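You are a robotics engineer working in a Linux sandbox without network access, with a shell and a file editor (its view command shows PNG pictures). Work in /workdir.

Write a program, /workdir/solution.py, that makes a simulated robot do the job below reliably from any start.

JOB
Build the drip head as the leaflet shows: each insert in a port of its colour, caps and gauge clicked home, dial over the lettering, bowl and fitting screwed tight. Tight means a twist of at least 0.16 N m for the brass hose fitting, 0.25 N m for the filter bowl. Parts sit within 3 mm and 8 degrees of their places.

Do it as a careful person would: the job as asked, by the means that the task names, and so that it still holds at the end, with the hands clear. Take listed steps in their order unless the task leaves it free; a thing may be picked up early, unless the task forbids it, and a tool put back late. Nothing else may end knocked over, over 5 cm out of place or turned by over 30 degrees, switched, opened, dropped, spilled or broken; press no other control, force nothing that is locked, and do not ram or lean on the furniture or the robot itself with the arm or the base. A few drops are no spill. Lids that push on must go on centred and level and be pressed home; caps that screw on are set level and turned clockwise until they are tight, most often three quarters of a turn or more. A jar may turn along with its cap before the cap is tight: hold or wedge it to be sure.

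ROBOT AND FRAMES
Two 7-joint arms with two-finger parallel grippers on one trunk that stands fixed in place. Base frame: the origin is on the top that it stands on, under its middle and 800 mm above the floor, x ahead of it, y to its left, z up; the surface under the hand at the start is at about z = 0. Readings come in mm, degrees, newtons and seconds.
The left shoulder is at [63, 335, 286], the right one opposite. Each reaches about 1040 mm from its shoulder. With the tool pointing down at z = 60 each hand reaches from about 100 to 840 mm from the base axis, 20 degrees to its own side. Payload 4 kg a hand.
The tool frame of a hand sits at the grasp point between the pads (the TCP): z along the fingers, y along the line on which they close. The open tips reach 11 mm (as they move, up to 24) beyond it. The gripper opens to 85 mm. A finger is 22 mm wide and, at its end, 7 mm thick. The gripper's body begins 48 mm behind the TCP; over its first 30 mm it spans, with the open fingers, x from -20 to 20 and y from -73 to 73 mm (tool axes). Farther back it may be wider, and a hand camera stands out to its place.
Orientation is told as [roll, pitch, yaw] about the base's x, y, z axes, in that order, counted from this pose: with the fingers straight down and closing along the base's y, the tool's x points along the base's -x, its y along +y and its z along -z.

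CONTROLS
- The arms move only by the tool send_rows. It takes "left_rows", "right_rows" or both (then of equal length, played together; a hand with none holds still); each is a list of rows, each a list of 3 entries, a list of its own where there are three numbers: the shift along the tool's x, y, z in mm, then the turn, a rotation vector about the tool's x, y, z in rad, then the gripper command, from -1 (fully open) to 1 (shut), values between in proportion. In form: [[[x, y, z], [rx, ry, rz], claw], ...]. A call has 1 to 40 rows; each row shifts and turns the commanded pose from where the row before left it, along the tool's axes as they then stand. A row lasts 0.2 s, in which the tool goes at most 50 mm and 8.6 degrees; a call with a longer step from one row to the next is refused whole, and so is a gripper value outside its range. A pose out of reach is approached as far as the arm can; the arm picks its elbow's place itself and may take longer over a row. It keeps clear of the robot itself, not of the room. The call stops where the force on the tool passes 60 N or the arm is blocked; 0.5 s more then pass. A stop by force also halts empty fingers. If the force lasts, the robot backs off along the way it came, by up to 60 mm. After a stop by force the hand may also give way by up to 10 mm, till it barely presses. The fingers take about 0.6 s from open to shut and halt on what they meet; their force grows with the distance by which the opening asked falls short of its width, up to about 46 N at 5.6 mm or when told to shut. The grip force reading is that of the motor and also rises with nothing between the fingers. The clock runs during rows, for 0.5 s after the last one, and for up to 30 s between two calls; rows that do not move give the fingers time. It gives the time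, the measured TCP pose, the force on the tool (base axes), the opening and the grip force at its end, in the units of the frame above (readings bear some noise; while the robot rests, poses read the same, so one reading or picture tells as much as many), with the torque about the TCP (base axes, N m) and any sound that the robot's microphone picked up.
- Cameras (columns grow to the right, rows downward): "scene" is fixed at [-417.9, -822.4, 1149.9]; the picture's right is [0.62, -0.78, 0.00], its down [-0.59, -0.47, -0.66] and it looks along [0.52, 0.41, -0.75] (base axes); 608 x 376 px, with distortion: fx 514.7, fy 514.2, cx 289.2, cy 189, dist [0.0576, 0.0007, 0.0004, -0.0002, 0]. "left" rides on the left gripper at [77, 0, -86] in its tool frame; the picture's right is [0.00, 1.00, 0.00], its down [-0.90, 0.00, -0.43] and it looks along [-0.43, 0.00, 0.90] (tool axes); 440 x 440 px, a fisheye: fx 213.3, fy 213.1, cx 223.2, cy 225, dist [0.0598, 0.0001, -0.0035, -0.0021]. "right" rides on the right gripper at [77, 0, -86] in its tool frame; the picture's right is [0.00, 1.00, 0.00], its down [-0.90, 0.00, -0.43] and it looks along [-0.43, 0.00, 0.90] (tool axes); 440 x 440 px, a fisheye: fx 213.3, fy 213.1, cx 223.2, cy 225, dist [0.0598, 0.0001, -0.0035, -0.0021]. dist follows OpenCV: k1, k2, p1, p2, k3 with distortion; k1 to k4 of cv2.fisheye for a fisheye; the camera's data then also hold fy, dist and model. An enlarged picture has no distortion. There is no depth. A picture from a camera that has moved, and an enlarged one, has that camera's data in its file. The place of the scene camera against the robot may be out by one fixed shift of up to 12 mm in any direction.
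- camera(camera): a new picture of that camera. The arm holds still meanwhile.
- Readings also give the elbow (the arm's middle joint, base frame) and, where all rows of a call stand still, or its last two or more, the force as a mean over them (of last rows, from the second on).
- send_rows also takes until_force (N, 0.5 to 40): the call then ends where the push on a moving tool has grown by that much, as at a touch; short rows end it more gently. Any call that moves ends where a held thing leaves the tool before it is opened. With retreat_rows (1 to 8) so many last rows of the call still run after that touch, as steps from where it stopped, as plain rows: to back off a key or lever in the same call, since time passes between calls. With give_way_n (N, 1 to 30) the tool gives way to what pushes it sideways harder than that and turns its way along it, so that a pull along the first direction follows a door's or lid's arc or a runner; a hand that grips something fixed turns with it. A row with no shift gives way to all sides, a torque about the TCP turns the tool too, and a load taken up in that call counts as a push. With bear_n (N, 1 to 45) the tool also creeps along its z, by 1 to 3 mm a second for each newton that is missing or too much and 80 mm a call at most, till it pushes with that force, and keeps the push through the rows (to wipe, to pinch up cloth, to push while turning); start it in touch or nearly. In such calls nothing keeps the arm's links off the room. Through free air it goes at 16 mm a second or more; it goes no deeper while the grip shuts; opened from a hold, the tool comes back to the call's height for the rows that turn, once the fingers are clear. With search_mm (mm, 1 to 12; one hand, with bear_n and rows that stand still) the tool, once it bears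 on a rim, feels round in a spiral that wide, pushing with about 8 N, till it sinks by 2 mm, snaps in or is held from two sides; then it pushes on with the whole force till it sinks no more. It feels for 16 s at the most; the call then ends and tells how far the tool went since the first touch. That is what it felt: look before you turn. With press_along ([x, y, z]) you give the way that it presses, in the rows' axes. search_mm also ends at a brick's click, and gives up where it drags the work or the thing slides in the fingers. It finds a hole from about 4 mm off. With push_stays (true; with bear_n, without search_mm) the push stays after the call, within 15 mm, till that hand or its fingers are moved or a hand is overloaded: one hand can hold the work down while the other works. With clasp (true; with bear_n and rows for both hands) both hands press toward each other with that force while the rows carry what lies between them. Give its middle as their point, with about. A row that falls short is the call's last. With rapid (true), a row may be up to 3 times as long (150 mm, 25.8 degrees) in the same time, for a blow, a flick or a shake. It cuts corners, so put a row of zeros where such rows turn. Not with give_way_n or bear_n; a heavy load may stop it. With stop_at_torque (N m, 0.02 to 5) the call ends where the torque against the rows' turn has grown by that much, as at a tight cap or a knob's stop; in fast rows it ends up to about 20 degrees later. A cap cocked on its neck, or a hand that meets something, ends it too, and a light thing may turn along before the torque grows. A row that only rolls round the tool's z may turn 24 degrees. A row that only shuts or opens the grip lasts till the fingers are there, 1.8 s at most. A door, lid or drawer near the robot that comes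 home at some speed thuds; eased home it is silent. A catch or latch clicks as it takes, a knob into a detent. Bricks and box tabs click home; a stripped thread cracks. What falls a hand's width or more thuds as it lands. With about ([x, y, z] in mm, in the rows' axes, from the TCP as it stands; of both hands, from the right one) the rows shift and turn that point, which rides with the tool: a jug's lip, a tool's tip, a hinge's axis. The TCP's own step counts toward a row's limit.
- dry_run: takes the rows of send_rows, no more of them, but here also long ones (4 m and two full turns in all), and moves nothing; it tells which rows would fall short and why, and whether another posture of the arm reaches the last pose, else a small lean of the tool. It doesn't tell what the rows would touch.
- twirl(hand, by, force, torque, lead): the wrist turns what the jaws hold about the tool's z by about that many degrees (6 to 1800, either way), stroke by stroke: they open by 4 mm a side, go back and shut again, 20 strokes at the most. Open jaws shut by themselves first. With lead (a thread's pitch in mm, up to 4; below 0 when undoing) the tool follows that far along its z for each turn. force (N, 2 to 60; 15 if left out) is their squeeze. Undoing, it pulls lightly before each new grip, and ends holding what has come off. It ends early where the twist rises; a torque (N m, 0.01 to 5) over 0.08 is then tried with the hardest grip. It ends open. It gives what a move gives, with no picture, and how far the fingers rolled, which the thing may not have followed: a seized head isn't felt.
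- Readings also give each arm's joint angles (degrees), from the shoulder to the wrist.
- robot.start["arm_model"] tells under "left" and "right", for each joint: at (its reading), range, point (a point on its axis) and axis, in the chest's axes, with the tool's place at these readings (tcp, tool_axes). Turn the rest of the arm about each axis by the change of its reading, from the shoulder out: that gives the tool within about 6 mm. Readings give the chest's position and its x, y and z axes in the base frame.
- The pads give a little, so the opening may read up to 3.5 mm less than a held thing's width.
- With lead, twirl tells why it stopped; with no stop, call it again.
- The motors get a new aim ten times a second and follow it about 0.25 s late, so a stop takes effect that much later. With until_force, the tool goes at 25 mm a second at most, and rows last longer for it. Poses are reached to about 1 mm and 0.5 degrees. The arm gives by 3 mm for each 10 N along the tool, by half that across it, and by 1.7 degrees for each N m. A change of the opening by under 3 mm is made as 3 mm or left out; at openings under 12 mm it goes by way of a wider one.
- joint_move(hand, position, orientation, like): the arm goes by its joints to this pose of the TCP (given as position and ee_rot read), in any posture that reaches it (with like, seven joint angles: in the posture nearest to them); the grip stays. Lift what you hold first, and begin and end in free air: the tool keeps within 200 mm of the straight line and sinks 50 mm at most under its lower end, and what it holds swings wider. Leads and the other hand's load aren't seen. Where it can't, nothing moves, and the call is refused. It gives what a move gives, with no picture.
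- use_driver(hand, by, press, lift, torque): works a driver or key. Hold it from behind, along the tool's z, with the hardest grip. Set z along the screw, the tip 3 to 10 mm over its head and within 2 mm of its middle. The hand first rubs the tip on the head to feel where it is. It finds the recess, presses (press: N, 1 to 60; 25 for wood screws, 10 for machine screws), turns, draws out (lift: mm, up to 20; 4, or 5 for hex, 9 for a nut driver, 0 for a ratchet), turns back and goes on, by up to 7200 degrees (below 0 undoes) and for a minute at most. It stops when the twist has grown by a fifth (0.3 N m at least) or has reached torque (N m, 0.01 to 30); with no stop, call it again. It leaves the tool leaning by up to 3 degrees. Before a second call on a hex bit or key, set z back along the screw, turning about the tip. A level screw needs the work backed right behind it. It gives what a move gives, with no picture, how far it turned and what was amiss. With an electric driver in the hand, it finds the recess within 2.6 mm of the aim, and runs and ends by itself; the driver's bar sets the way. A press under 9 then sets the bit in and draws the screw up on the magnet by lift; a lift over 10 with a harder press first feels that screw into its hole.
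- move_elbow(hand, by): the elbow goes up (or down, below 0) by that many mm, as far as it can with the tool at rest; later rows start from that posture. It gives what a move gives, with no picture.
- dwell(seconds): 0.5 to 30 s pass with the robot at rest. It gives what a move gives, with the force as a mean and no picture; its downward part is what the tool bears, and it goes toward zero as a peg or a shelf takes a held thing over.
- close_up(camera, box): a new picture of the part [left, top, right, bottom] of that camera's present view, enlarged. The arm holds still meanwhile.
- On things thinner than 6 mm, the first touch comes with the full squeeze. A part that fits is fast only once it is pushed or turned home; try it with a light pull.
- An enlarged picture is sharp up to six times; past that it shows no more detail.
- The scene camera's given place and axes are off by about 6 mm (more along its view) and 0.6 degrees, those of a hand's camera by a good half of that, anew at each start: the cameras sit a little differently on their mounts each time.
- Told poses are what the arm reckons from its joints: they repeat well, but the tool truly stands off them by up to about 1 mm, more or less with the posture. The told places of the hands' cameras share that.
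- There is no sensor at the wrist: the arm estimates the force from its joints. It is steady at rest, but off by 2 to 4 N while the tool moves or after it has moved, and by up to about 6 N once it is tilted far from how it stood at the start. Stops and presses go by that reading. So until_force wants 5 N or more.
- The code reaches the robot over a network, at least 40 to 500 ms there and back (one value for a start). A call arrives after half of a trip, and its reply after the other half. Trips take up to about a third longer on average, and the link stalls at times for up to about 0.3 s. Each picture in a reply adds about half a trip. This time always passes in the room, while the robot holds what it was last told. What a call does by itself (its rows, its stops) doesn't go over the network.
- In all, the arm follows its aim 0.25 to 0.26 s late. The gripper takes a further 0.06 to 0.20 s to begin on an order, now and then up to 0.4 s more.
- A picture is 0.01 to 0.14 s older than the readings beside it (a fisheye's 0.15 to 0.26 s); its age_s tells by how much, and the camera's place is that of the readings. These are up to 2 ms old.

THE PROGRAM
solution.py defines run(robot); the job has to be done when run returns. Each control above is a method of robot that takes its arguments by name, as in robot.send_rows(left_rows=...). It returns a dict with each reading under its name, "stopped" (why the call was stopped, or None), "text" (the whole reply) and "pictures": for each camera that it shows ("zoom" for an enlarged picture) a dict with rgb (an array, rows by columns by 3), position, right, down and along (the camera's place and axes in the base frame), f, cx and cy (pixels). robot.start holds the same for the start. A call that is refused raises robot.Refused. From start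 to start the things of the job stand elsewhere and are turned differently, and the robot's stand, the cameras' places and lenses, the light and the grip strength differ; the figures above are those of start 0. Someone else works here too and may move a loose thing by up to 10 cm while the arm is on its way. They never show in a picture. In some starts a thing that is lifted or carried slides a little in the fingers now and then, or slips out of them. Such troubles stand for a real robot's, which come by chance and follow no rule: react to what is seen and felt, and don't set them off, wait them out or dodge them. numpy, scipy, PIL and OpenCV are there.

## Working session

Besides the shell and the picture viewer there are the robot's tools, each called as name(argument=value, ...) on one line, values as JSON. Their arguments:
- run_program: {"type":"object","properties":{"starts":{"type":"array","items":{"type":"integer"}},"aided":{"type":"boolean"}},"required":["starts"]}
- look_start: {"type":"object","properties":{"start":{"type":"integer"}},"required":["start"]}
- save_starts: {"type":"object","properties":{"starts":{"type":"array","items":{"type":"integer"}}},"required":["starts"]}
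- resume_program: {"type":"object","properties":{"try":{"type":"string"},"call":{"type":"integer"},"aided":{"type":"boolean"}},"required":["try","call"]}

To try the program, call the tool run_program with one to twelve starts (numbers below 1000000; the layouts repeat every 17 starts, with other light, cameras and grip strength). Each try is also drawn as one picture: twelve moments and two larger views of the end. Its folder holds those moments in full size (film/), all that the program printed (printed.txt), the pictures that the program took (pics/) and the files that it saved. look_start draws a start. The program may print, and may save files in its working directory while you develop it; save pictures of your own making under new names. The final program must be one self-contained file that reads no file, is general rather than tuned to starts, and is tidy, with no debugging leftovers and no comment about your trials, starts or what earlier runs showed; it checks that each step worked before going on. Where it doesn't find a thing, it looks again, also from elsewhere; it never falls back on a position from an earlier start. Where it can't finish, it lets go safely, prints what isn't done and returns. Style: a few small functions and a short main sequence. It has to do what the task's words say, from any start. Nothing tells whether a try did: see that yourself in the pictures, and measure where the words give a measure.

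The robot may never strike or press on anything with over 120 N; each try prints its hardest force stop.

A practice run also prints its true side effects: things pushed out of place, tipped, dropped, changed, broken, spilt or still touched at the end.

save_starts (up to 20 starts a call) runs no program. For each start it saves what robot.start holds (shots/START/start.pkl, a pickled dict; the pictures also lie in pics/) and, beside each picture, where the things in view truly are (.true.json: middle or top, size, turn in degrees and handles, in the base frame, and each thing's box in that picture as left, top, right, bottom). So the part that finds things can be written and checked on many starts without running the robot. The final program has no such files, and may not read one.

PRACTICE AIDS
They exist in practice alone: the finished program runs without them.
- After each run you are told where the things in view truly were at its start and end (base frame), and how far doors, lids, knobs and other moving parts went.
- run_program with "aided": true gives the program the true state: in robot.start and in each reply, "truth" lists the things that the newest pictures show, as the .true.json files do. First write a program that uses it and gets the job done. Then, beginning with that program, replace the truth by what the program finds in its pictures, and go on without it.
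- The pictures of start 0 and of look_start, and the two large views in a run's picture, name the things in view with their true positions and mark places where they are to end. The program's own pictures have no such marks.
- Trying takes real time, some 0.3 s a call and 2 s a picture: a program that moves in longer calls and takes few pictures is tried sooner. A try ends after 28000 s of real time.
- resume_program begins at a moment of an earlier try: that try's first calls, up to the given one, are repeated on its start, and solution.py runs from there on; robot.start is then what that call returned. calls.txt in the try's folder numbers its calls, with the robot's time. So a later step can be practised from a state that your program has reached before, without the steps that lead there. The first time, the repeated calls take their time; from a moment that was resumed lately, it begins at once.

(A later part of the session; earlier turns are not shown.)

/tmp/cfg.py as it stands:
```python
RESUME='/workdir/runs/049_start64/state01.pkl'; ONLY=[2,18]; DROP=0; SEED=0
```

run_program(starts=[100,101,102,103,104,105,106,107,108,109,110,111])

```text
start 100: the program ran to its end; ended at 2030 s after 1008 calls; force stops 0; side effects: none; picture: runs/051_start100/film.png
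truly, at the start (base frame, mm): red flow insert middle [390.0, -406.0, 27.0], turned 156.0 degrees; green flow insert middle [171.0, -571.0, 14.0], turned -158.0 degrees; blue flow insert middle [360.0, -675.0, 14.0], turned -90.0 degrees; blue flow insert middle [315.0, -588.0, 27.0], turned -8.0 degrees; red flow insert middle [376.0, -447.0, 27.0], turned -5.0 degrees; green flow insert middle [252.0, -559.0, 27.0], turned -71.0 degrees; inlet strainer middle [291.0, 141.0, 14.0], turned 95.0 degrees; orange seal middle [298.0, 45.0, 24.0], turned -90.0 degrees; filter screen middle [220.0, -193.0, 38.0], turned -94.0 degrees; barbed cap middle [115.0, 6.0, 14.0], turned -145.0 degrees; barbed cap middle [360.0, -545.0, 27.0], turned 16.0 degrees; barbed cap middle [241.0, -521.0, 27.0], turned -119.0 degrees; barbed cap middle [354.0, -630.0, 14.0], turned -64.0 degrees; barbed cap middle [307.0, -532.0, 27.0], turned -22.0 degrees; barbed cap middle [132.0, -643.0, 14.0], turned -171.0 degrees; brass hose fitting middle [149.0, 94.0, 17.0], turned -119.0 degrees
truly, at the end (base frame, mm): red flow insert middle [274.0, -356.0, 63.0], turned -37.0 degrees; blue flow insert middle [274.0, -306.0, 63.0], turned -33.0 degrees; blue flow insert middle [323.0, -406.0, 63.0], turned -101.0 degrees; red flow insert middle [324.0, -307.0, 63.0], turned 78.0 degrees; green flow insert middle [323.0, -357.0, 63.0], turned 60.0 degrees; inlet strainer middle [301.0, -113.0, 63.0], turned 98.0 degrees; orange seal middle [300.0, -183.0, 52.0], turned -91.0 degrees; filter screen middle [300.0, -182.0, 92.0], turned 174.0 degrees; barbed cap middle [274.0, -356.0, 73.0], turned 20.0 degrees; barbed cap middle [324.0, -357.0, 73.0], turned -88.0 degrees; barbed cap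 middle [323.0, -407.0, 73.0], turned 64.0 degrees; barbed cap middle [274.0, -306.0, 73.0], turned -94.0 degrees; barbed cap middle [324.0, -307.0, 73.0], turned 85.0 degrees; barbed cap middle [273.0, -406.0, 73.0], turned -88.0 degrees; brass hose fitting middle [301.0, -112.0, 78.0], turned -88.0 degrees; filter bowl middle [300.0, -182.0, 92.0], turned 72.0 degrees

start 101: the program ran to its end; ended at 2035 s after 981 calls; force stops 0; side effects: none; picture: runs/051_start101/film.png
truly, at the start (base frame, mm): red flow insert middle [156.0, -747.0, 14.0], turned 19.0 degrees; green flow insert middle [351.0, -678.0, 27.0], turned -93.0 degrees; blue flow insert middle [332.0, -618.0, 27.0], turned -40.0 degrees; blue flow insert middle [114.0, -626.0, 14.0], turned 68.0 degrees; red flow insert middle [311.0, -689.0, 27.0], turned 168.0 degrees; green flow insert middle [289.0, -582.0, 27.0], turned -161.0 degrees; inlet strainer middle [246.0, 27.0, 14.0], turned -144.0 degrees; orange seal middle [298.0, -55.0, 24.0], turned -90.0 degrees; filter screen middle [201.0, -208.0, 38.0], turned 179.0 degrees; barbed cap middle [296.0, -149.0, 27.0], turned -27.0 degrees; barbed cap middle [205.0, -443.0, 37.0], turned -90.0 degrees; barbed cap middle [268.0, -691.0, 27.0], turned -2.0 degrees; barbed cap middle [156.0, -641.0, 14.0], turned 170.0 degrees; barbed cap middle [374.0, -737.0, 14.0], turned 77.0 degrees; barbed cap middle [390.0, -562.0, 27.0], turned -98.0 degrees; brass hose fitting middle [76.0, -14.0, 17.0], turned 3.0 degrees
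truly, at the end (base frame, mm): green flow insert middle [323.0, -458.0, 63.0], turned 57.0 degrees; blue flow insert middle [274.0, -407.0, 63.0], turned -116.0 degrees; blue flow insert middle [324.0, -507.0, 63.0], turned -98.0 degrees; red flow insert middle [323.0, -407.0, 63.0], turned -158.0 degrees; green flow insert middle [274.0, -507.0, 63.0], turned -28.0 degrees; inlet strainer middle [298.0, -213.0, 63.0], turned -144.0 degrees; orange seal middle [298.0, -283.0, 52.0], turned -75.0 degrees; filter screen middle [298.0, -283.0, 92.0], turned 135.0 degrees; barbed cap middle [323.0, -407.0, 73.0], turned 42.0 degrees; barbed cap middle [324.0, -507.0, 73.0], turned -105.0 degrees; barbed cap middle [273.0, -407.0, 73.0], turned -101.0 degrees; barbed cap middle [274.0, -507.0, 73.0], turned -130.0 degrees; barbed cap middle [274.0, -457.0, 73.0], turned 64.0 degrees; barbed cap middle [324.0, -457.0, 73.0], turned 147.0 degrees; brass hose fitting middle [298.0, -213.0, 78.0], turned 28.0 degrees; filter bowl middle [298.0, -283.0, 93.0], turned 163.0 degrees
Trying again: the fitting is not where it was seen.

start 102: the program ran to its end; ended at 1632 s after 875 calls; force stops 0; side effects: none; picture: runs/051_start102/film.png
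truly, at the start (base frame, mm): red flow insert middle [249.0, -427.0, 27.0], turned -33.0 degrees; green flow insert middle [190.0, -524.0, 14.0], turned -43.0 degrees; blue flow insert middle [400.0, -368.0, 27.0], turned 155.0 degrees; blue flow insert middle [288.0, -469.0, 27.0], turned -151.0 degrees; red flow insert middle [213.0, -480.0, 27.0], turned 80.0 degrees; green flow insert middle [379.0, -540.0, 7.0], turned -179.0 degrees; inlet strainer middle [244.0, 93.0, 27.0], turned -161.0 degrees; orange seal middle [298.0, 145.0, 24.0], turned -90.0 degrees; filter screen middle [203.0, -18.0, 38.0], turned -13.0 degrees; barbed cap middle [108.0, -423.0, 14.0], turned 23.0 degrees; barbed cap middle [205.0, -243.0, 37.0], turned -90.0 degrees; barbed cap middle [256.0, -386.0, 27.0], turned -13.0 degrees; barbed cap middle [181.0, -563.0, 14.0], turned 58.0 degrees; barbed cap middle [165.0, -466.0, 15.0], turned -102.0 degrees; barbed cap middle [141.0, -515.0, 14.0], turned 8.0 degrees; brass hose fitting middle [167.0, 206.0, 17.0], turned -72.0 degrees
truly, at the end (base frame, mm): red flow insert middle [323.0, -207.0, 63.0], turned 105.0 degrees; green flow insert middle [324.0, -257.0, 63.0], turned 138.0 degrees; blue flow insert middle [323.0, -307.0, 63.0], turned -54.0 degrees; blue flow insert middle [273.0, -207.0, 63.0], turned -135.0 degrees; red flow insert middle [274.0, -257.0, 63.0], turned 68.0 degrees; green flow insert middle [273.0, -307.0, 63.0], turned -176.0 degrees; inlet strainer middle [298.0, -13.0, 63.0], turned 165.0 degrees; orange seal middle [298.0, -84.0, 52.0], turned -1.0 degrees; filter screen middle [298.0, -84.0, 92.0], turned 74.0 degrees; barbed cap middle [108.0, -423.0, 14.0], turned 23.0 degrees; barbed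 cap middle [205.0, -243.0, 37.0], turned -90.0 degrees; barbed cap middle [273.0, -307.0, 73.0], turned -101.0 degrees; barbed cap middle [117.0, -41.0, 24.0], turned 59.0 degrees; barbed cap middle [165.0, -468.0, 15.0], turned -99.0 degrees; barbed cap middle [141.0, -515.0, 14.0], turned 8.0 degrees; brass hose fitting middle [298.0, -13.0, 78.0], turned -159.0 degrees
Trying again: the right arm finds no way to its resting place.
Trying again: the right arm finds no way to its resting place.
Trying again: the right arm finds no way to its resting place.
Trying again: the right arm finds no way to its resting place.
Trying again: the right arm finds no way to its resting place.
Trying again: the right arm finds no way to its resting place.
Trying again: the right arm finds no way to its resting place.
Trying again: the right arm finds no way to its resting place.
Trying again: the right arm finds no way to its resting place.
Trying again: the right arm finds no way to its resting place.
Trying again: the right arm finds no way to its resting place.
Trying again: the right arm finds no way to its resting place.
Trying again: the right arm finds no way to its resting place.
Trying again: the right arm finds no way to its resting place.
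Trying again: the right arm finds no way to its resting place.
Trying again: the right arm finds no way to its resting place.
Trying again: the right arm finds no way to its resting place.
Trying again: the right arm finds no way to its resting place.
Not done: the cap could not be fitted, nor what comes after it.
Not done: the right arm finds no way to its resting place.

start 103: the program ran to its end; ended at 2465 s after 1038 calls; force stops 0; side effects: none; picture: runs/051_start103/film.png
truly, at the start (base frame, mm): red flow insert middle [381.0, -336.0, 27.0], turned -70.0 degrees; green flow insert middle [169.0, -462.0, 14.0], turned 89.0 degrees; blue flow insert middle [384.0, -243.0, 27.0], turned -1.0 degrees; blue flow insert middle [339.0, -283.0, 27.0], turned 105.0 degrees; red flow insert middle [162.0, -356.0, 14.0], turned 18.0 degrees; green flow insert middle [393.0, -449.0, 14.0], turned 45.0 degrees; inlet strainer middle [194.0, 198.0, 27.0], turned 96.0 degrees; orange seal middle [298.0, 245.0, 24.0], turned -90.0 degrees; filter screen middle [240.0, 193.0, 38.0], turned 25.0 degrees; barbed cap middle [241.0, 264.0, 27.0], turned 17.0 degrees; barbed cap middle [129.0, 146.0, 14.0], turned 30.0 degrees; barbed cap middle [150.0, -414.0, 14.0], turned -37.0 degrees; barbed cap middle [210.0, -360.0, 27.0], turned 43.0 degrees; barbed cap middle [286.0, -323.0, 27.0], turned 86.0 degrees; barbed cap middle [341.0, -339.0, 27.0], turned 99.0 degrees; brass hose fitting middle [214.0, 332.0, 17.0], turned 10.0 degrees
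truly, at the end (base frame, mm): red flow insert middle [323.0, -107.0, 63.0], turned 123.0 degrees; green flow insert middle [323.0, -157.0, 63.0], turned -123.0 degrees; blue flow insert middle [274.0, -107.0, 63.0], turned -55.0 degrees; blue flow insert middle [324.0, -207.0, 63.0], turned 0.0 degrees; red flow insert middle [274.0, -157.0, 63.0], turned 32.0 degrees; green flow insert middle [274.0, -207.0, 63.0], turned 31.0 degrees; inlet strainer middle [298.0, 87.0, 63.0], turned 5.0 degrees; orange seal middle [299.0, 17.0, 52.0], turned -90.0 degrees; filter screen middle [299.0, 17.0, 92.0], turned -168.0 degrees; barbed cap middle [274.0, -107.0, 73.0], turned -91.0 degrees; barbed cap middle [274.0, -157.0, 73.0], turned 44.0 degrees; barbed cap middle [274.0, -207.0, 73.0], turned 93.0 degrees; barbed cap middle [324.0, -107.0, 73.0], turned 61.0 degrees; barbed cap middle [324.0, -157.0, 73.0], turned 47.0 degrees; barbed cap middle [324.0, -207.0, 73.0], turned -4.0 degrees; brass hose fitting middle [298.0, 87.0, 78.0], turned 14.0 degrees
Trying again: the cap has turned in the hand.

start 104: the program ran to its end; ended at 2075 s after 1040 calls; force stops 0; side effects: none; picture: runs/051_start104/film.png
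truly, at the start (base frame, mm): red flow insert middle [356.0, -737.0, 14.0], turned -43.0 degrees; green flow insert middle [271.0, -565.0, 27.0], turned 117.0 degrees; blue flow insert middle [210.0, -674.0, 27.0], turned -128.0 degrees; blue flow insert middle [176.0, -671.0, 14.0], turned -89.0 degrees; red flow insert middle [321.0, -566.0, 27.0], turned -88.0 degrees; green flow insert middle [395.0, -608.0, 27.0], turned 40.0 degrees; inlet strainer middle [257.0, 43.0, 14.0], turned 179.0 degrees; orange seal middle [298.0, -55.0, 24.0], turned -90.0 degrees; filter screen middle [217.0, -237.0, 38.0], turned 4.0 degrees; barbed cap middle [278.0, -634.0, 27.0], turned 32.0 degrees; barbed cap middle [152.0, -708.0, 14.0], turned 12.0 degrees; barbed cap middle [234.0, -576.0, 27.0], turned 29.0 degrees; barbed cap middle [115.0, -660.0, 14.0], turned -84.0 degrees; barbed cap middle [223.0, -331.0, 27.0], turned -9.0 degrees; barbed cap middle [188.0, -755.0, 14.0], turned 106.0 degrees; brass hose fitting middle [205.0, -20.0, 30.0], turned 51.0 degrees
truly, at the end (base frame, mm): red flow insert middle [323.0, -407.0, 63.0], turned 140.0 degrees; green flow insert middle [273.0, -507.0, 63.0], turned 125.0 degrees; inlet strainer middle [299.0, -213.0, 63.0], turned 33.0 degrees; orange seal middle [298.0, -283.0, 52.0], turned -74.0 degrees; filter screen middle [299.0, -283.0, 92.0], turned -55.0 degrees; barbed cap middle [273.0, -457.0, 73.0], turned -104.0 degrees; barbed cap middle [323.0, -507.0, 73.0], turned -92.0 degrees; barbed cap middle [323.0, -457.0, 73.0], turned -5.0 degrees; barbed cap middle [273.0, -507.0, 73.0], turned -135.0 degrees; barbed cap middle [323.0, -407.0, 73.0], turned 21.0 degrees; barbed cap middle [273.0, -407.0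, 73.0], turned 18.0 degrees; brass hose fitting middle [298.0, -213.0, 78.0], turned 102.0 degrees; filter bowl middle [298.0, -283.0, 93.0], turned 153.0 degrees; pressure gauge middle [298.0, -359.0, 84.0], turned -90.0 degrees; small spray bottle middle [270.0, -785.0, 112.0], turned 110.0 degrees; blueberry plant middle [551.0, 721.0, 260.0], turned -90.0 degrees

start 105: the program ran to its end; ended at 1940 s after 951 calls; force stops 0; side effects: none; picture: runs/051_start105/film.png
truly, at the start (base frame, mm): red flow insert middle [365.0, -389.0, 27.0], turned -118.0 degrees; green flow insert middle [283.0, -378.0, 27.0], turned 28.0 degrees; blue flow insert middle [332.0, -402.0, 27.0], turned 69.0 degrees; blue flow insert middle [131.0, -394.0, 14.0], turned 2.0 degrees; red flow insert middle [381.0, -444.0, 27.0], turned -59.0 degrees; green flow insert middle [385.0, -521.0, 14.0], turned 133.0 degrees; inlet strainer middle [125.0, 24.0, 14.0], turned -50.0 degrees; orange seal middle [298.0, 145.0, 24.0], turned -90.0 degrees; filter screen middle [205.0, 94.0, 38.0], turned -46.0 degrees; barbed cap middle [229.0, -372.0, 27.0], turned 14.0 degrees; barbed cap middle [205.0, -243.0, 37.0], turned -90.0 degrees; barbed cap middle [283.0, -417.0, 27.0], turned 179.0 degrees; barbed cap middle [178.0, -564.0, 14.0], turned 152.0 degrees; barbed cap middle [128.0, -457.0, 14.0], turned 33.0 degrees; barbed cap middle [261.0, -483.0, 27.0], turned -114.0 degrees; brass hose fitting middle [246.0, 232.0, 17.0], turned 22.0 degrees
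truly, at the end (base frame, mm): red flow insert middle [324.0, -207.0, 63.0], turned 94.0 degrees; green flow insert middle [324.0, -257.0, 63.0], turned 131.0 degrees; blue flow insert middle [323.0, -307.0, 63.0], turned -153.0 degrees; blue flow insert middle [274.0, -207.0, 63.0], turned 34.0 degrees; red flow insert middle [274.0, -257.0, 63.0], turned -135.0 degrees; green flow insert middle [274.0, -307.0, 63.0], turned 33.0 degrees; inlet strainer middle [299.0, -13.0, 63.0], turned 22.0 degrees; orange seal middle [299.0, -83.0, 52.0], turned 59.0 degrees; filter screen middle [299.0, -83.0, 92.0], turned -46.0 degrees; barbed cap middle [274.0, -257.0, 73.0], turned 72.0 degrees; barbed cap middle [274.0, -207.0, 73.0], turned 180.0 degrees; barbed cap middle [324.0, -307.0, 73.0], turned 42.0 degrees; barbed cap middle [324.0, -207.0, 73.0], turned 96.0 degrees; barbed cap middle [324.0, -257.0, 73.0], turned 60.0 degrees; barbed cap middle [274.0, -307.0, 73.0], turned 86.0 degrees; brass hose fitting middle [299.0, -13.0, 78.0], turned 13.0 degrees
Trying again: the strainer is not where it was seen.

start 106: the program ran to its end; ended at 3214 s after 1503 calls; force stops 0; side effects: none; picture: runs/051_start106/film.png
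truly, at the start (base frame, mm): red flow insert middle [278.0, -411.0, 27.0], turned -23.0 degrees; green flow insert middle [397.0, -422.0, 27.0], turned 6.0 degrees; blue flow insert middle [350.0, -575.0, 14.0], turned 114.0 degrees; blue flow insert middle [200.0, -463.0, 27.0], turned 109.0 degrees; red flow insert middle [193.0, -562.0, 14.0], turned 104.0 degrees; green flow insert middle [312.0, -405.0, 27.0], turned 66.0 degrees; inlet strainer middle [137.0, 24.0, 14.0], turned 117.0 degrees; orange seal middle [298.0, 145.0, 24.0], turned -90.0 degrees; filter screen middle [211.0, 56.0, 38.0], turned -10.0 degrees; barbed cap middle [138.0, 83.0, 14.0], turned -139.0 degrees; barbed cap middle [388.0, -323.0, 27.0], turned 49.0 degrees; barbed cap middle [145.0, -552.0, 14.0], turned -86.0 degrees; barbed cap middle [312.0, -453.0, 27.0], turned -52.0 degrees; barbed cap middle [367.0, -535.0, 14.0], turned 7.0 degrees; barbed cap middle [114.0, -400.0, 14.0], turned -3.0 degrees; brass hose fitting middle [192.0, 292.0, 17.0], turned -100.0 degrees
truly, at the end (base frame, mm): red flow insert middle [323.0, -207.0, 63.0], turned 79.0 degrees; green flow insert middle [273.0, -307.0, 63.0], turned 171.0 degrees; blue flow insert middle [323.0, -307.0, 63.0], turned 113.0 degrees; blue flow insert middle [273.0, -207.0, 63.0], turned 95.0 degrees; green flow insert middle [323.0, -257.0, 63.0], turned 109.0 degrees; orange seal middle [299.0, -84.0, 52.0], turned 136.0 degrees; filter screen middle [298.0, -83.0, 92.0], turned -54.0 degrees; barbed cap middle [273.0, -207.0, 73.0], turned -140.0 degrees; barbed cap middle [323.0, -257.0, 73.0], turned 141.0 degrees; barbed cap middle [323.0, -307.0, 73.0], turned -45.0 degrees; barbed cap middle [273.0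, -257.0, 73.0], turned 153.0 degrees; barbed cap middle [273.0, -307.0, 73.0], turned -86.0 degrees; barbed cap middle [323.0, -207.0, 73.0], turned 74.0 degrees; brass hose fitting middle [298.0, -13.0, 78.0], turned 139.0 degrees; filter bowl middle [298.0, -83.0, 93.0], turned 44.0 degrees; pressure gauge middle [298.0, -159.0, 84.0], turned -90.0 degrees
Trying again: the strainer is not where it was seen.
Trying again: the fingers did not close on the strainer.
Trying again: the strainer is not where it was seen.

start 107: the program ran to its end; ended at 2089 s after 964 calls; force stops 0; side effects: none; picture: runs/051_start107/film.png
truly, at the start (base frame, mm): red flow insert middle [134.0, -617.0, 14.0], turned -71.0 degrees; green flow insert middle [388.0, -427.0, 27.0], turned 130.0 degrees; blue flow insert middle [278.0, -601.0, 27.0], turned 155.0 degrees; blue flow insert middle [301.0, -457.0, 27.0], turned -89.0 degrees; red flow insert middle [175.0, -648.0, 14.0], turned 69.0 degrees; green flow insert middle [293.0, -549.0, 27.0], turned 76.0 degrees; inlet strainer middle [245.0, -53.0, 27.0], turned 76.0 degrees; orange seal middle [298.0, 45.0, 24.0], turned -90.0 degrees; filter screen middle [172.0, -16.0, 25.0], turned 63.0 degrees; barbed cap middle [216.0, -556.0, 27.0], turned 79.0 degrees; barbed cap middle [205.0, -343.0, 37.0], turned -90.0 degrees; barbed cap middle [108.0, -558.0, 14.0], turned 84.0 degrees; barbed cap middle [366.0, -539.0, 27.0], turned 132.0 degrees; barbed cap middle [164.0, -568.0, 14.0], turned -40.0 degrees; barbed cap middle [344.0, -622.0, 15.0], turned -160.0 degrees; brass hose fitting middle [121.0, 64.0, 17.0], turned 159.0 degrees
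truly, at the end (base frame, mm): red flow insert middle [323.0, -307.0, 63.0], turned -11.0 degrees; green flow insert middle [324.0, -358.0, 63.0], turned 160.0 degrees; blue flow insert middle [273.0, -308.0, 63.0], turned 96.0 degrees; blue flow insert middle [323.0, -408.0, 63.0], turned -2.0 degrees; red flow insert middle [273.0, -358.0, 63.0], turned -111.0 degrees; green flow insert middle [273.0, -407.0, 63.0], turned 61.0 degrees; inlet strainer middle [298.0, -113.0, 63.0], turned 60.0 degrees; orange seal middle [299.0, -184.0, 52.0], turned -89.0 degrees; filter screen middle [299.0, -184.0, 92.0], turned -27.0 degrees; barbed cap middle [323.0, -308.0, 73.0], turned 7.0 degrees; barbed cap middle [273.0, -308.0, 73.0], turned 0.0 degrees; barbed cap middle [323.0, -358.0, 73.0], turned 44.0 degrees; barbed cap middle [273.0, -408.0, 73.0], turned -172.0 degrees; barbed cap middle [323.0, -408.0, 73.0], turned 139.0 degrees; barbed cap middle [273.0, -358.0, 73.0], turned 155.0 degrees; brass hose fitting middle [298.0, -114.0, 78.0], turned 141.0 degrees
Trying again: the gauge is not where it was seen.

start 108: the program ran to its end; ended at 4102 s after 2082 calls; force stops 1, the hardest at 60 N; side effects: none; picture: runs/051_start108/film.png
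truly, at the start (base frame, mm): red flow insert middle [113.0, -687.0, 14.0], turned -126.0 degrees; green flow insert middle [292.0, -631.0, 27.0], turned 41.0 degrees; blue flow insert middle [312.0, -559.0, 27.0], turned -171.0 degrees; blue flow insert middle [220.0, -700.0, 27.0], turned -48.0 degrees; red flow insert middle [192.0, -634.0, 27.0], turned 110.0 degrees; green flow insert middle [261.0, -579.0, 27.0], turned 130.0 degrees; inlet strainer middle [101.0, -75.0, 8.0], turned 68.0 degrees; orange seal middle [298.0, -55.0, 24.0], turned -90.0 degrees; filter screen middle [236.0, 48.0, 25.0], turned -160.0 degrees; barbed cap middle [205.0, -385.0, 37.0], turned -90.0 degrees; barbed cap middle [353.0, -724.0, 14.0], turned -75.0 degrees; barbed cap middle [339.0, -637.0, 27.0], turned -2.0 degrees; barbed cap middle [269.0, -693.0, 27.0], turned 28.0 degrees; barbed cap middle [368.0, -759.0, 14.0], turned -164.0 degrees; barbed cap middle [179.0, -753.0, 14.0], turned -148.0 degrees; brass hose fitting middle [152.0, 11.0, 17.0], turned 130.0 degrees
truly, at the end (base frame, mm): green flow insert middle [323.0, -457.0, 63.0], turned 163.0 degrees; blue flow insert middle [324.0, -507.0, 63.0], turned -79.0 degrees; green flow insert middle [274.0, -508.0, 63.0], turned 130.0 degrees; inlet strainer middle [297.0, -213.0, 63.0], turned 141.0 degrees; orange seal middle [297.0, -283.0, 52.0], turned 75.0 degrees; filter screen middle [298.0, -283.0, 92.0], turned -144.0 degrees; barbed cap middle [273.0, -407.0, 73.0], turned -165.0 degrees; barbed cap middle [323.0, -407.0, 73.0], turned -10.0 degrees; barbed cap middle [273.0, -457.0, 73.0], turned 32.0 degrees; barbed cap middle [324.0, -507.0, 73.0], turned -106.0 degrees; barbed cap middle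 [323.0, -457.0, 73.0], turned 82.0 degrees; barbed cap middle [274.0, -507.0, 73.0], turned 122.0 degrees; brass hose fitting middle [297.0, -213.0, 78.0], turned -23.0 degrees; filter bowl middle [297.0, -283.0, 92.0], turned 49.0 degrees; pressure gauge middle [186.0, -799.0, 10.0], turned 149.0 degrees; small spray bottle middle [270.0, -785.0, 112.0], turned 110.0 degrees
Trying again: the fingers did not close on the seal.
Trying again: the left arm was stopped: stopped in row 6 (left hand): the held thing left the tool; the commanded pose is now the measured one.
Trying again: the strainer does not go into its seat.
Trying again: the strainer is not where it was seen.
Trying again: neither hand gets at the strainer.
Trying again: the left arm was stopped: stopped in row 6 (left hand): the held thing left the tool; the commanded pose is now the measured one.
Not done: the gauge could not be fitted, nor what comes after it.

start 109: the program ran to its end; ended at 4773 s after 2366 calls; force stops 0; side effects: none; picture: runs/051_start109/film.png
truly, at the start (base frame, mm): red flow insert middle [358.0, -353.0, 14.0], turned -83.0 degrees; green flow insert middle [373.0, -207.0, 27.0], turned -169.0 degrees; blue flow insert middle [178.0, -344.0, 14.0], turned -147.0 degrees; blue flow insert middle [359.0, -326.0, 14.0], turned -95.0 degrees; red flow insert middle [217.0, -207.0, 27.0], turned -48.0 degrees; green flow insert middle [364.0, -170.0, 27.0], turned 37.0 degrees; inlet strainer middle [256.0, 259.0, 27.0], turned 33.0 degrees; orange seal middle [298.0, 345.0, 24.0], turned -90.0 degrees; filter screen middle [151.0, 259.0, 25.0], turned -36.0 degrees; barbed cap middle [205.0, 15.0, 37.0], turned -90.0 degrees; barbed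 cap middle [207.0, 151.0, 27.0], turned -24.0 degrees; barbed cap middle [308.0, -217.0, 27.0], turned -12.0 degrees; barbed cap middle [248.0, -261.0, 27.0], turned 11.0 degrees; barbed cap middle [130.0, -254.0, 14.0], turned -163.0 degrees; barbed cap middle [387.0, -251.0, 27.0], turned -23.0 degrees; brass hose fitting middle [147.0, 430.0, 17.0], turned 150.0 degrees
truly, at the end (base frame, mm): red flow insert middle [324.0, -6.0, 63.0], turned -158.0 degrees; green flow insert middle [323.0, -56.0, 63.0], turned -34.0 degrees; blue flow insert middle [178.0, -344.0, 14.0], turned -147.0 degrees; blue flow insert middle [289.0, -289.0, 20.0], turned 64.0 degrees; red flow insert middle [274.0, -56.0, 63.0], turned 165.0 degrees; green flow insert middle [274.0, -107.0, 63.0], turned 157.0 degrees; inlet strainer middle [298.0, 188.0, 63.0], turned 35.0 degrees; orange seal middle [298.0, 118.0, 52.0], turned 2.0 degrees; filter screen middle [298.0, 118.0, 92.0], turned -81.0 degrees; barbed cap middle [323.0, -6.0, 73.0], turned 132.0 degrees; barbed cap middle [323.0, -106.0, 73.0], turned -88.0 degrees; barbed cap middle [273.0, -56.0, 73.0], turned 34.0 degrees; barbed cap middle [323.0, -56.0, 73.0], turned -35.0 degrees; barbed cap middle [273.0, -106.0, 73.0], turned 113.0 degrees; barbed cap middle [273.0, -6.0, 73.0], turned 100.0 degrees; brass hose fitting middle [298.0, 188.0, 78.0], turned -49.0 degrees
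Trying again: the left arm was stopped: stopped in row 6 (left hand): the held thing left the tool; the commanded pose is now the measured one.
Trying again: the bowl is not where it was seen.
Trying again: the blue insert does not go into its seat.
Trying again: the blue insert is not to be seen in its seat.
Trying again: the blue insert is not to be seen in its seat.
Trying again: the cap does not go into its seat.
Trying again: the cap does not go into its seat.
Trying again: the cap does not go into its seat.
Trying again: the cap does not go into its seat.
Trying again: the cap does not go into its seat.
Trying again: the cap does not go into its seat.

start 110: the program ran to its end; ended at 2572 s after 1103 calls; force stops 0; side effects: none; picture: runs/051_start110/film.png
truly, at the start (base frame, mm): red flow insert middle [362.0, -494.0, 27.0], turned -155.0 degrees; green flow insert middle [270.0, -577.0, 27.0], turned -8.0 degrees; blue flow insert middle [246.0, -473.0, 27.0], turned 78.0 degrees; blue flow insert middle [224.0, -536.0, 27.0], turned 69.0 degrees; red flow insert middle [377.0, -650.0, 14.0], turned 154.0 degrees; green flow insert middle [295.0, -481.0, 27.0], turned 162.0 degrees; inlet strainer middle [119.0, 21.0, 14.0], turned 69.0 degrees; orange seal middle [298.0, 45.0, 24.0], turned -90.0 degrees; filter screen middle [120.0, -22.0, 25.0], turned 149.0 degrees; barbed cap middle [213.0, -113.0, 27.0], turned 151.0 degrees; barbed cap middle [126.0, -573.0, 14.0], turned -126.0 degrees; barbed cap middle [295.0, -519.0, 27.0], turned 164.0 degrees; barbed cap middle [133.0, -635.0, 14.0], turned 139.0 degrees; barbed cap middle [153.0, -519.0, 14.0], turned 173.0 degrees; barbed cap middle [370.0, -602.0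, 27.0], turned -138.0 degrees; brass hose fitting middle [207.0, 78.0, 30.0], turned 151.0 degrees
truly, at the end (base frame, mm): red flow insert middle [273.0, -358.0, 63.0], turned 116.0 degrees; green flow insert middle [273.0, -407.0, 63.0], turned -125.0 degrees; blue flow insert middle [323.0, -407.0, 63.0], turned 150.0 degrees; blue flow insert middle [273.0, -307.0, 63.0], turned 55.0 degrees; red flow insert middle [323.0, -307.0, 63.0], turned -87.0 degrees; green flow insert middle [323.0, -357.0, 63.0], turned 28.0 degrees; inlet strainer middle [299.0, -113.0, 63.0], turned 142.0 degrees; orange seal middle [298.0, -183.0, 52.0], turned -27.0 degrees; filter screen middle [299.0, -183.0, 92.0], turned 44.0 degrees; barbed cap middle [323.0, -307.0, 73.0], turned 81.0 degrees; barbed cap middle [323.0, -357.0, 73.0], turned 75.0 degrees; barbed cap middle [273.0, -307.0, 73.0], turned 131.0 degrees; barbed cap middle [273.0, -407.0, 73.0], turned -140.0 degrees; barbed cap middle [323.0, -407.0, 73.0], turned 63.0 degrees; barbed cap middle [273.0, -357.0, 73.0], turned 112.0 degrees; brass hose fitting middle [298.0, -113.0, 78.0], turned 157.0 degrees
Trying again: the fingers did not close on the red insert.
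Trying again: the cap is not where it was seen.

start 111: the program ran to its end; ended at 3059 s after 1228 calls; force stops 0; side effects: none; picture: runs/051_start111/film.png
truly, at the start (base frame, mm): red flow insert middle [177.0, -331.0, 14.0], turned 179.0 degrees; green flow insert middle [209.0, -111.0, 27.0], turned 97.0 degrees; blue flow insert middle [372.0, -146.0, 27.0], turned 158.0 degrees; blue flow insert middle [287.0, -227.0, 27.0], turned 122.0 degrees; red flow insert middle [259.0, -327.0, 7.0], turned 96.0 degrees; green flow insert middle [227.0, -42.0, 27.0], turned 107.0 degrees; inlet strainer middle [240.0, 383.0, 27.0], turned 175.0 degrees; orange seal middle [298.0, 345.0, 24.0], turned -90.0 degrees; filter screen middle [280.0, 283.0, 38.0], turned 11.0 degrees; barbed cap middle [288.0, -169.0, 27.0], turned 39.0 degrees; barbed cap middle [203.0, 128.0, 27.0], turned -43.0 degrees; barbed cap middle [106.0, 215.0, 14.0], turned 149.0 degrees; barbed cap middle [148.0, -289.0, 14.0], turned -109.0 degrees; barbed cap middle [476.0, -364.0, 14.0], turned -23.0 degrees; barbed cap middle [173.0, -236.0, 15.0], turned -116.0 degrees; brass hose fitting middle [238.0, 443.0, 17.0], turned 35.0 degrees
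truly, at the end (base frame, mm): red flow insert middle [272.0, -53.0, 63.0], turned 164.0 degrees; green flow insert middle [273.0, -104.0, 63.0], turned 175.0 degrees; blue flow insert middle [323.0, -103.0, 63.0], turned 9.0 degrees; blue flow insert middle [272.0, -4.0, 63.0], turned -43.0 degrees; red flow insert middle [322.0, -4.0, 63.0], turned 139.0 degrees; green flow insert middle [322.0, -54.0, 63.0], turned -29.0 degrees; inlet strainer middle [298.0, 191.0, 63.0], turned -154.0 degrees; orange seal middle [298.0, 120.0, 52.0], turned -17.0 degrees; filter screen middle [298.0, 120.0, 92.0], turned -5.0 degrees; barbed cap middle [322.0, -104.0, 73.0], turned 67.0 degrees; barbed cap middle [273.0, -4.0, 73.0], turned -103.0 degrees; barbed cap middle [272.0, -104.0, 73.0], turned 110.0 degrees; barbed cap middle [322.0, -54.0, 73.0], turned 100.0 degrees; barbed cap middle [272.0, -54.0, 73.0], turned -95.0 degrees; barbed cap middle [323.0, -4.0, 73.0], turned 110.0 degrees; brass hose fitting middle [298.0, 190.0, 78.0], turned 47.0 degrees
Trying again: the right arm cannot bring the cap where it has to go.
Trying again: the fingers did not close on the cap.
```

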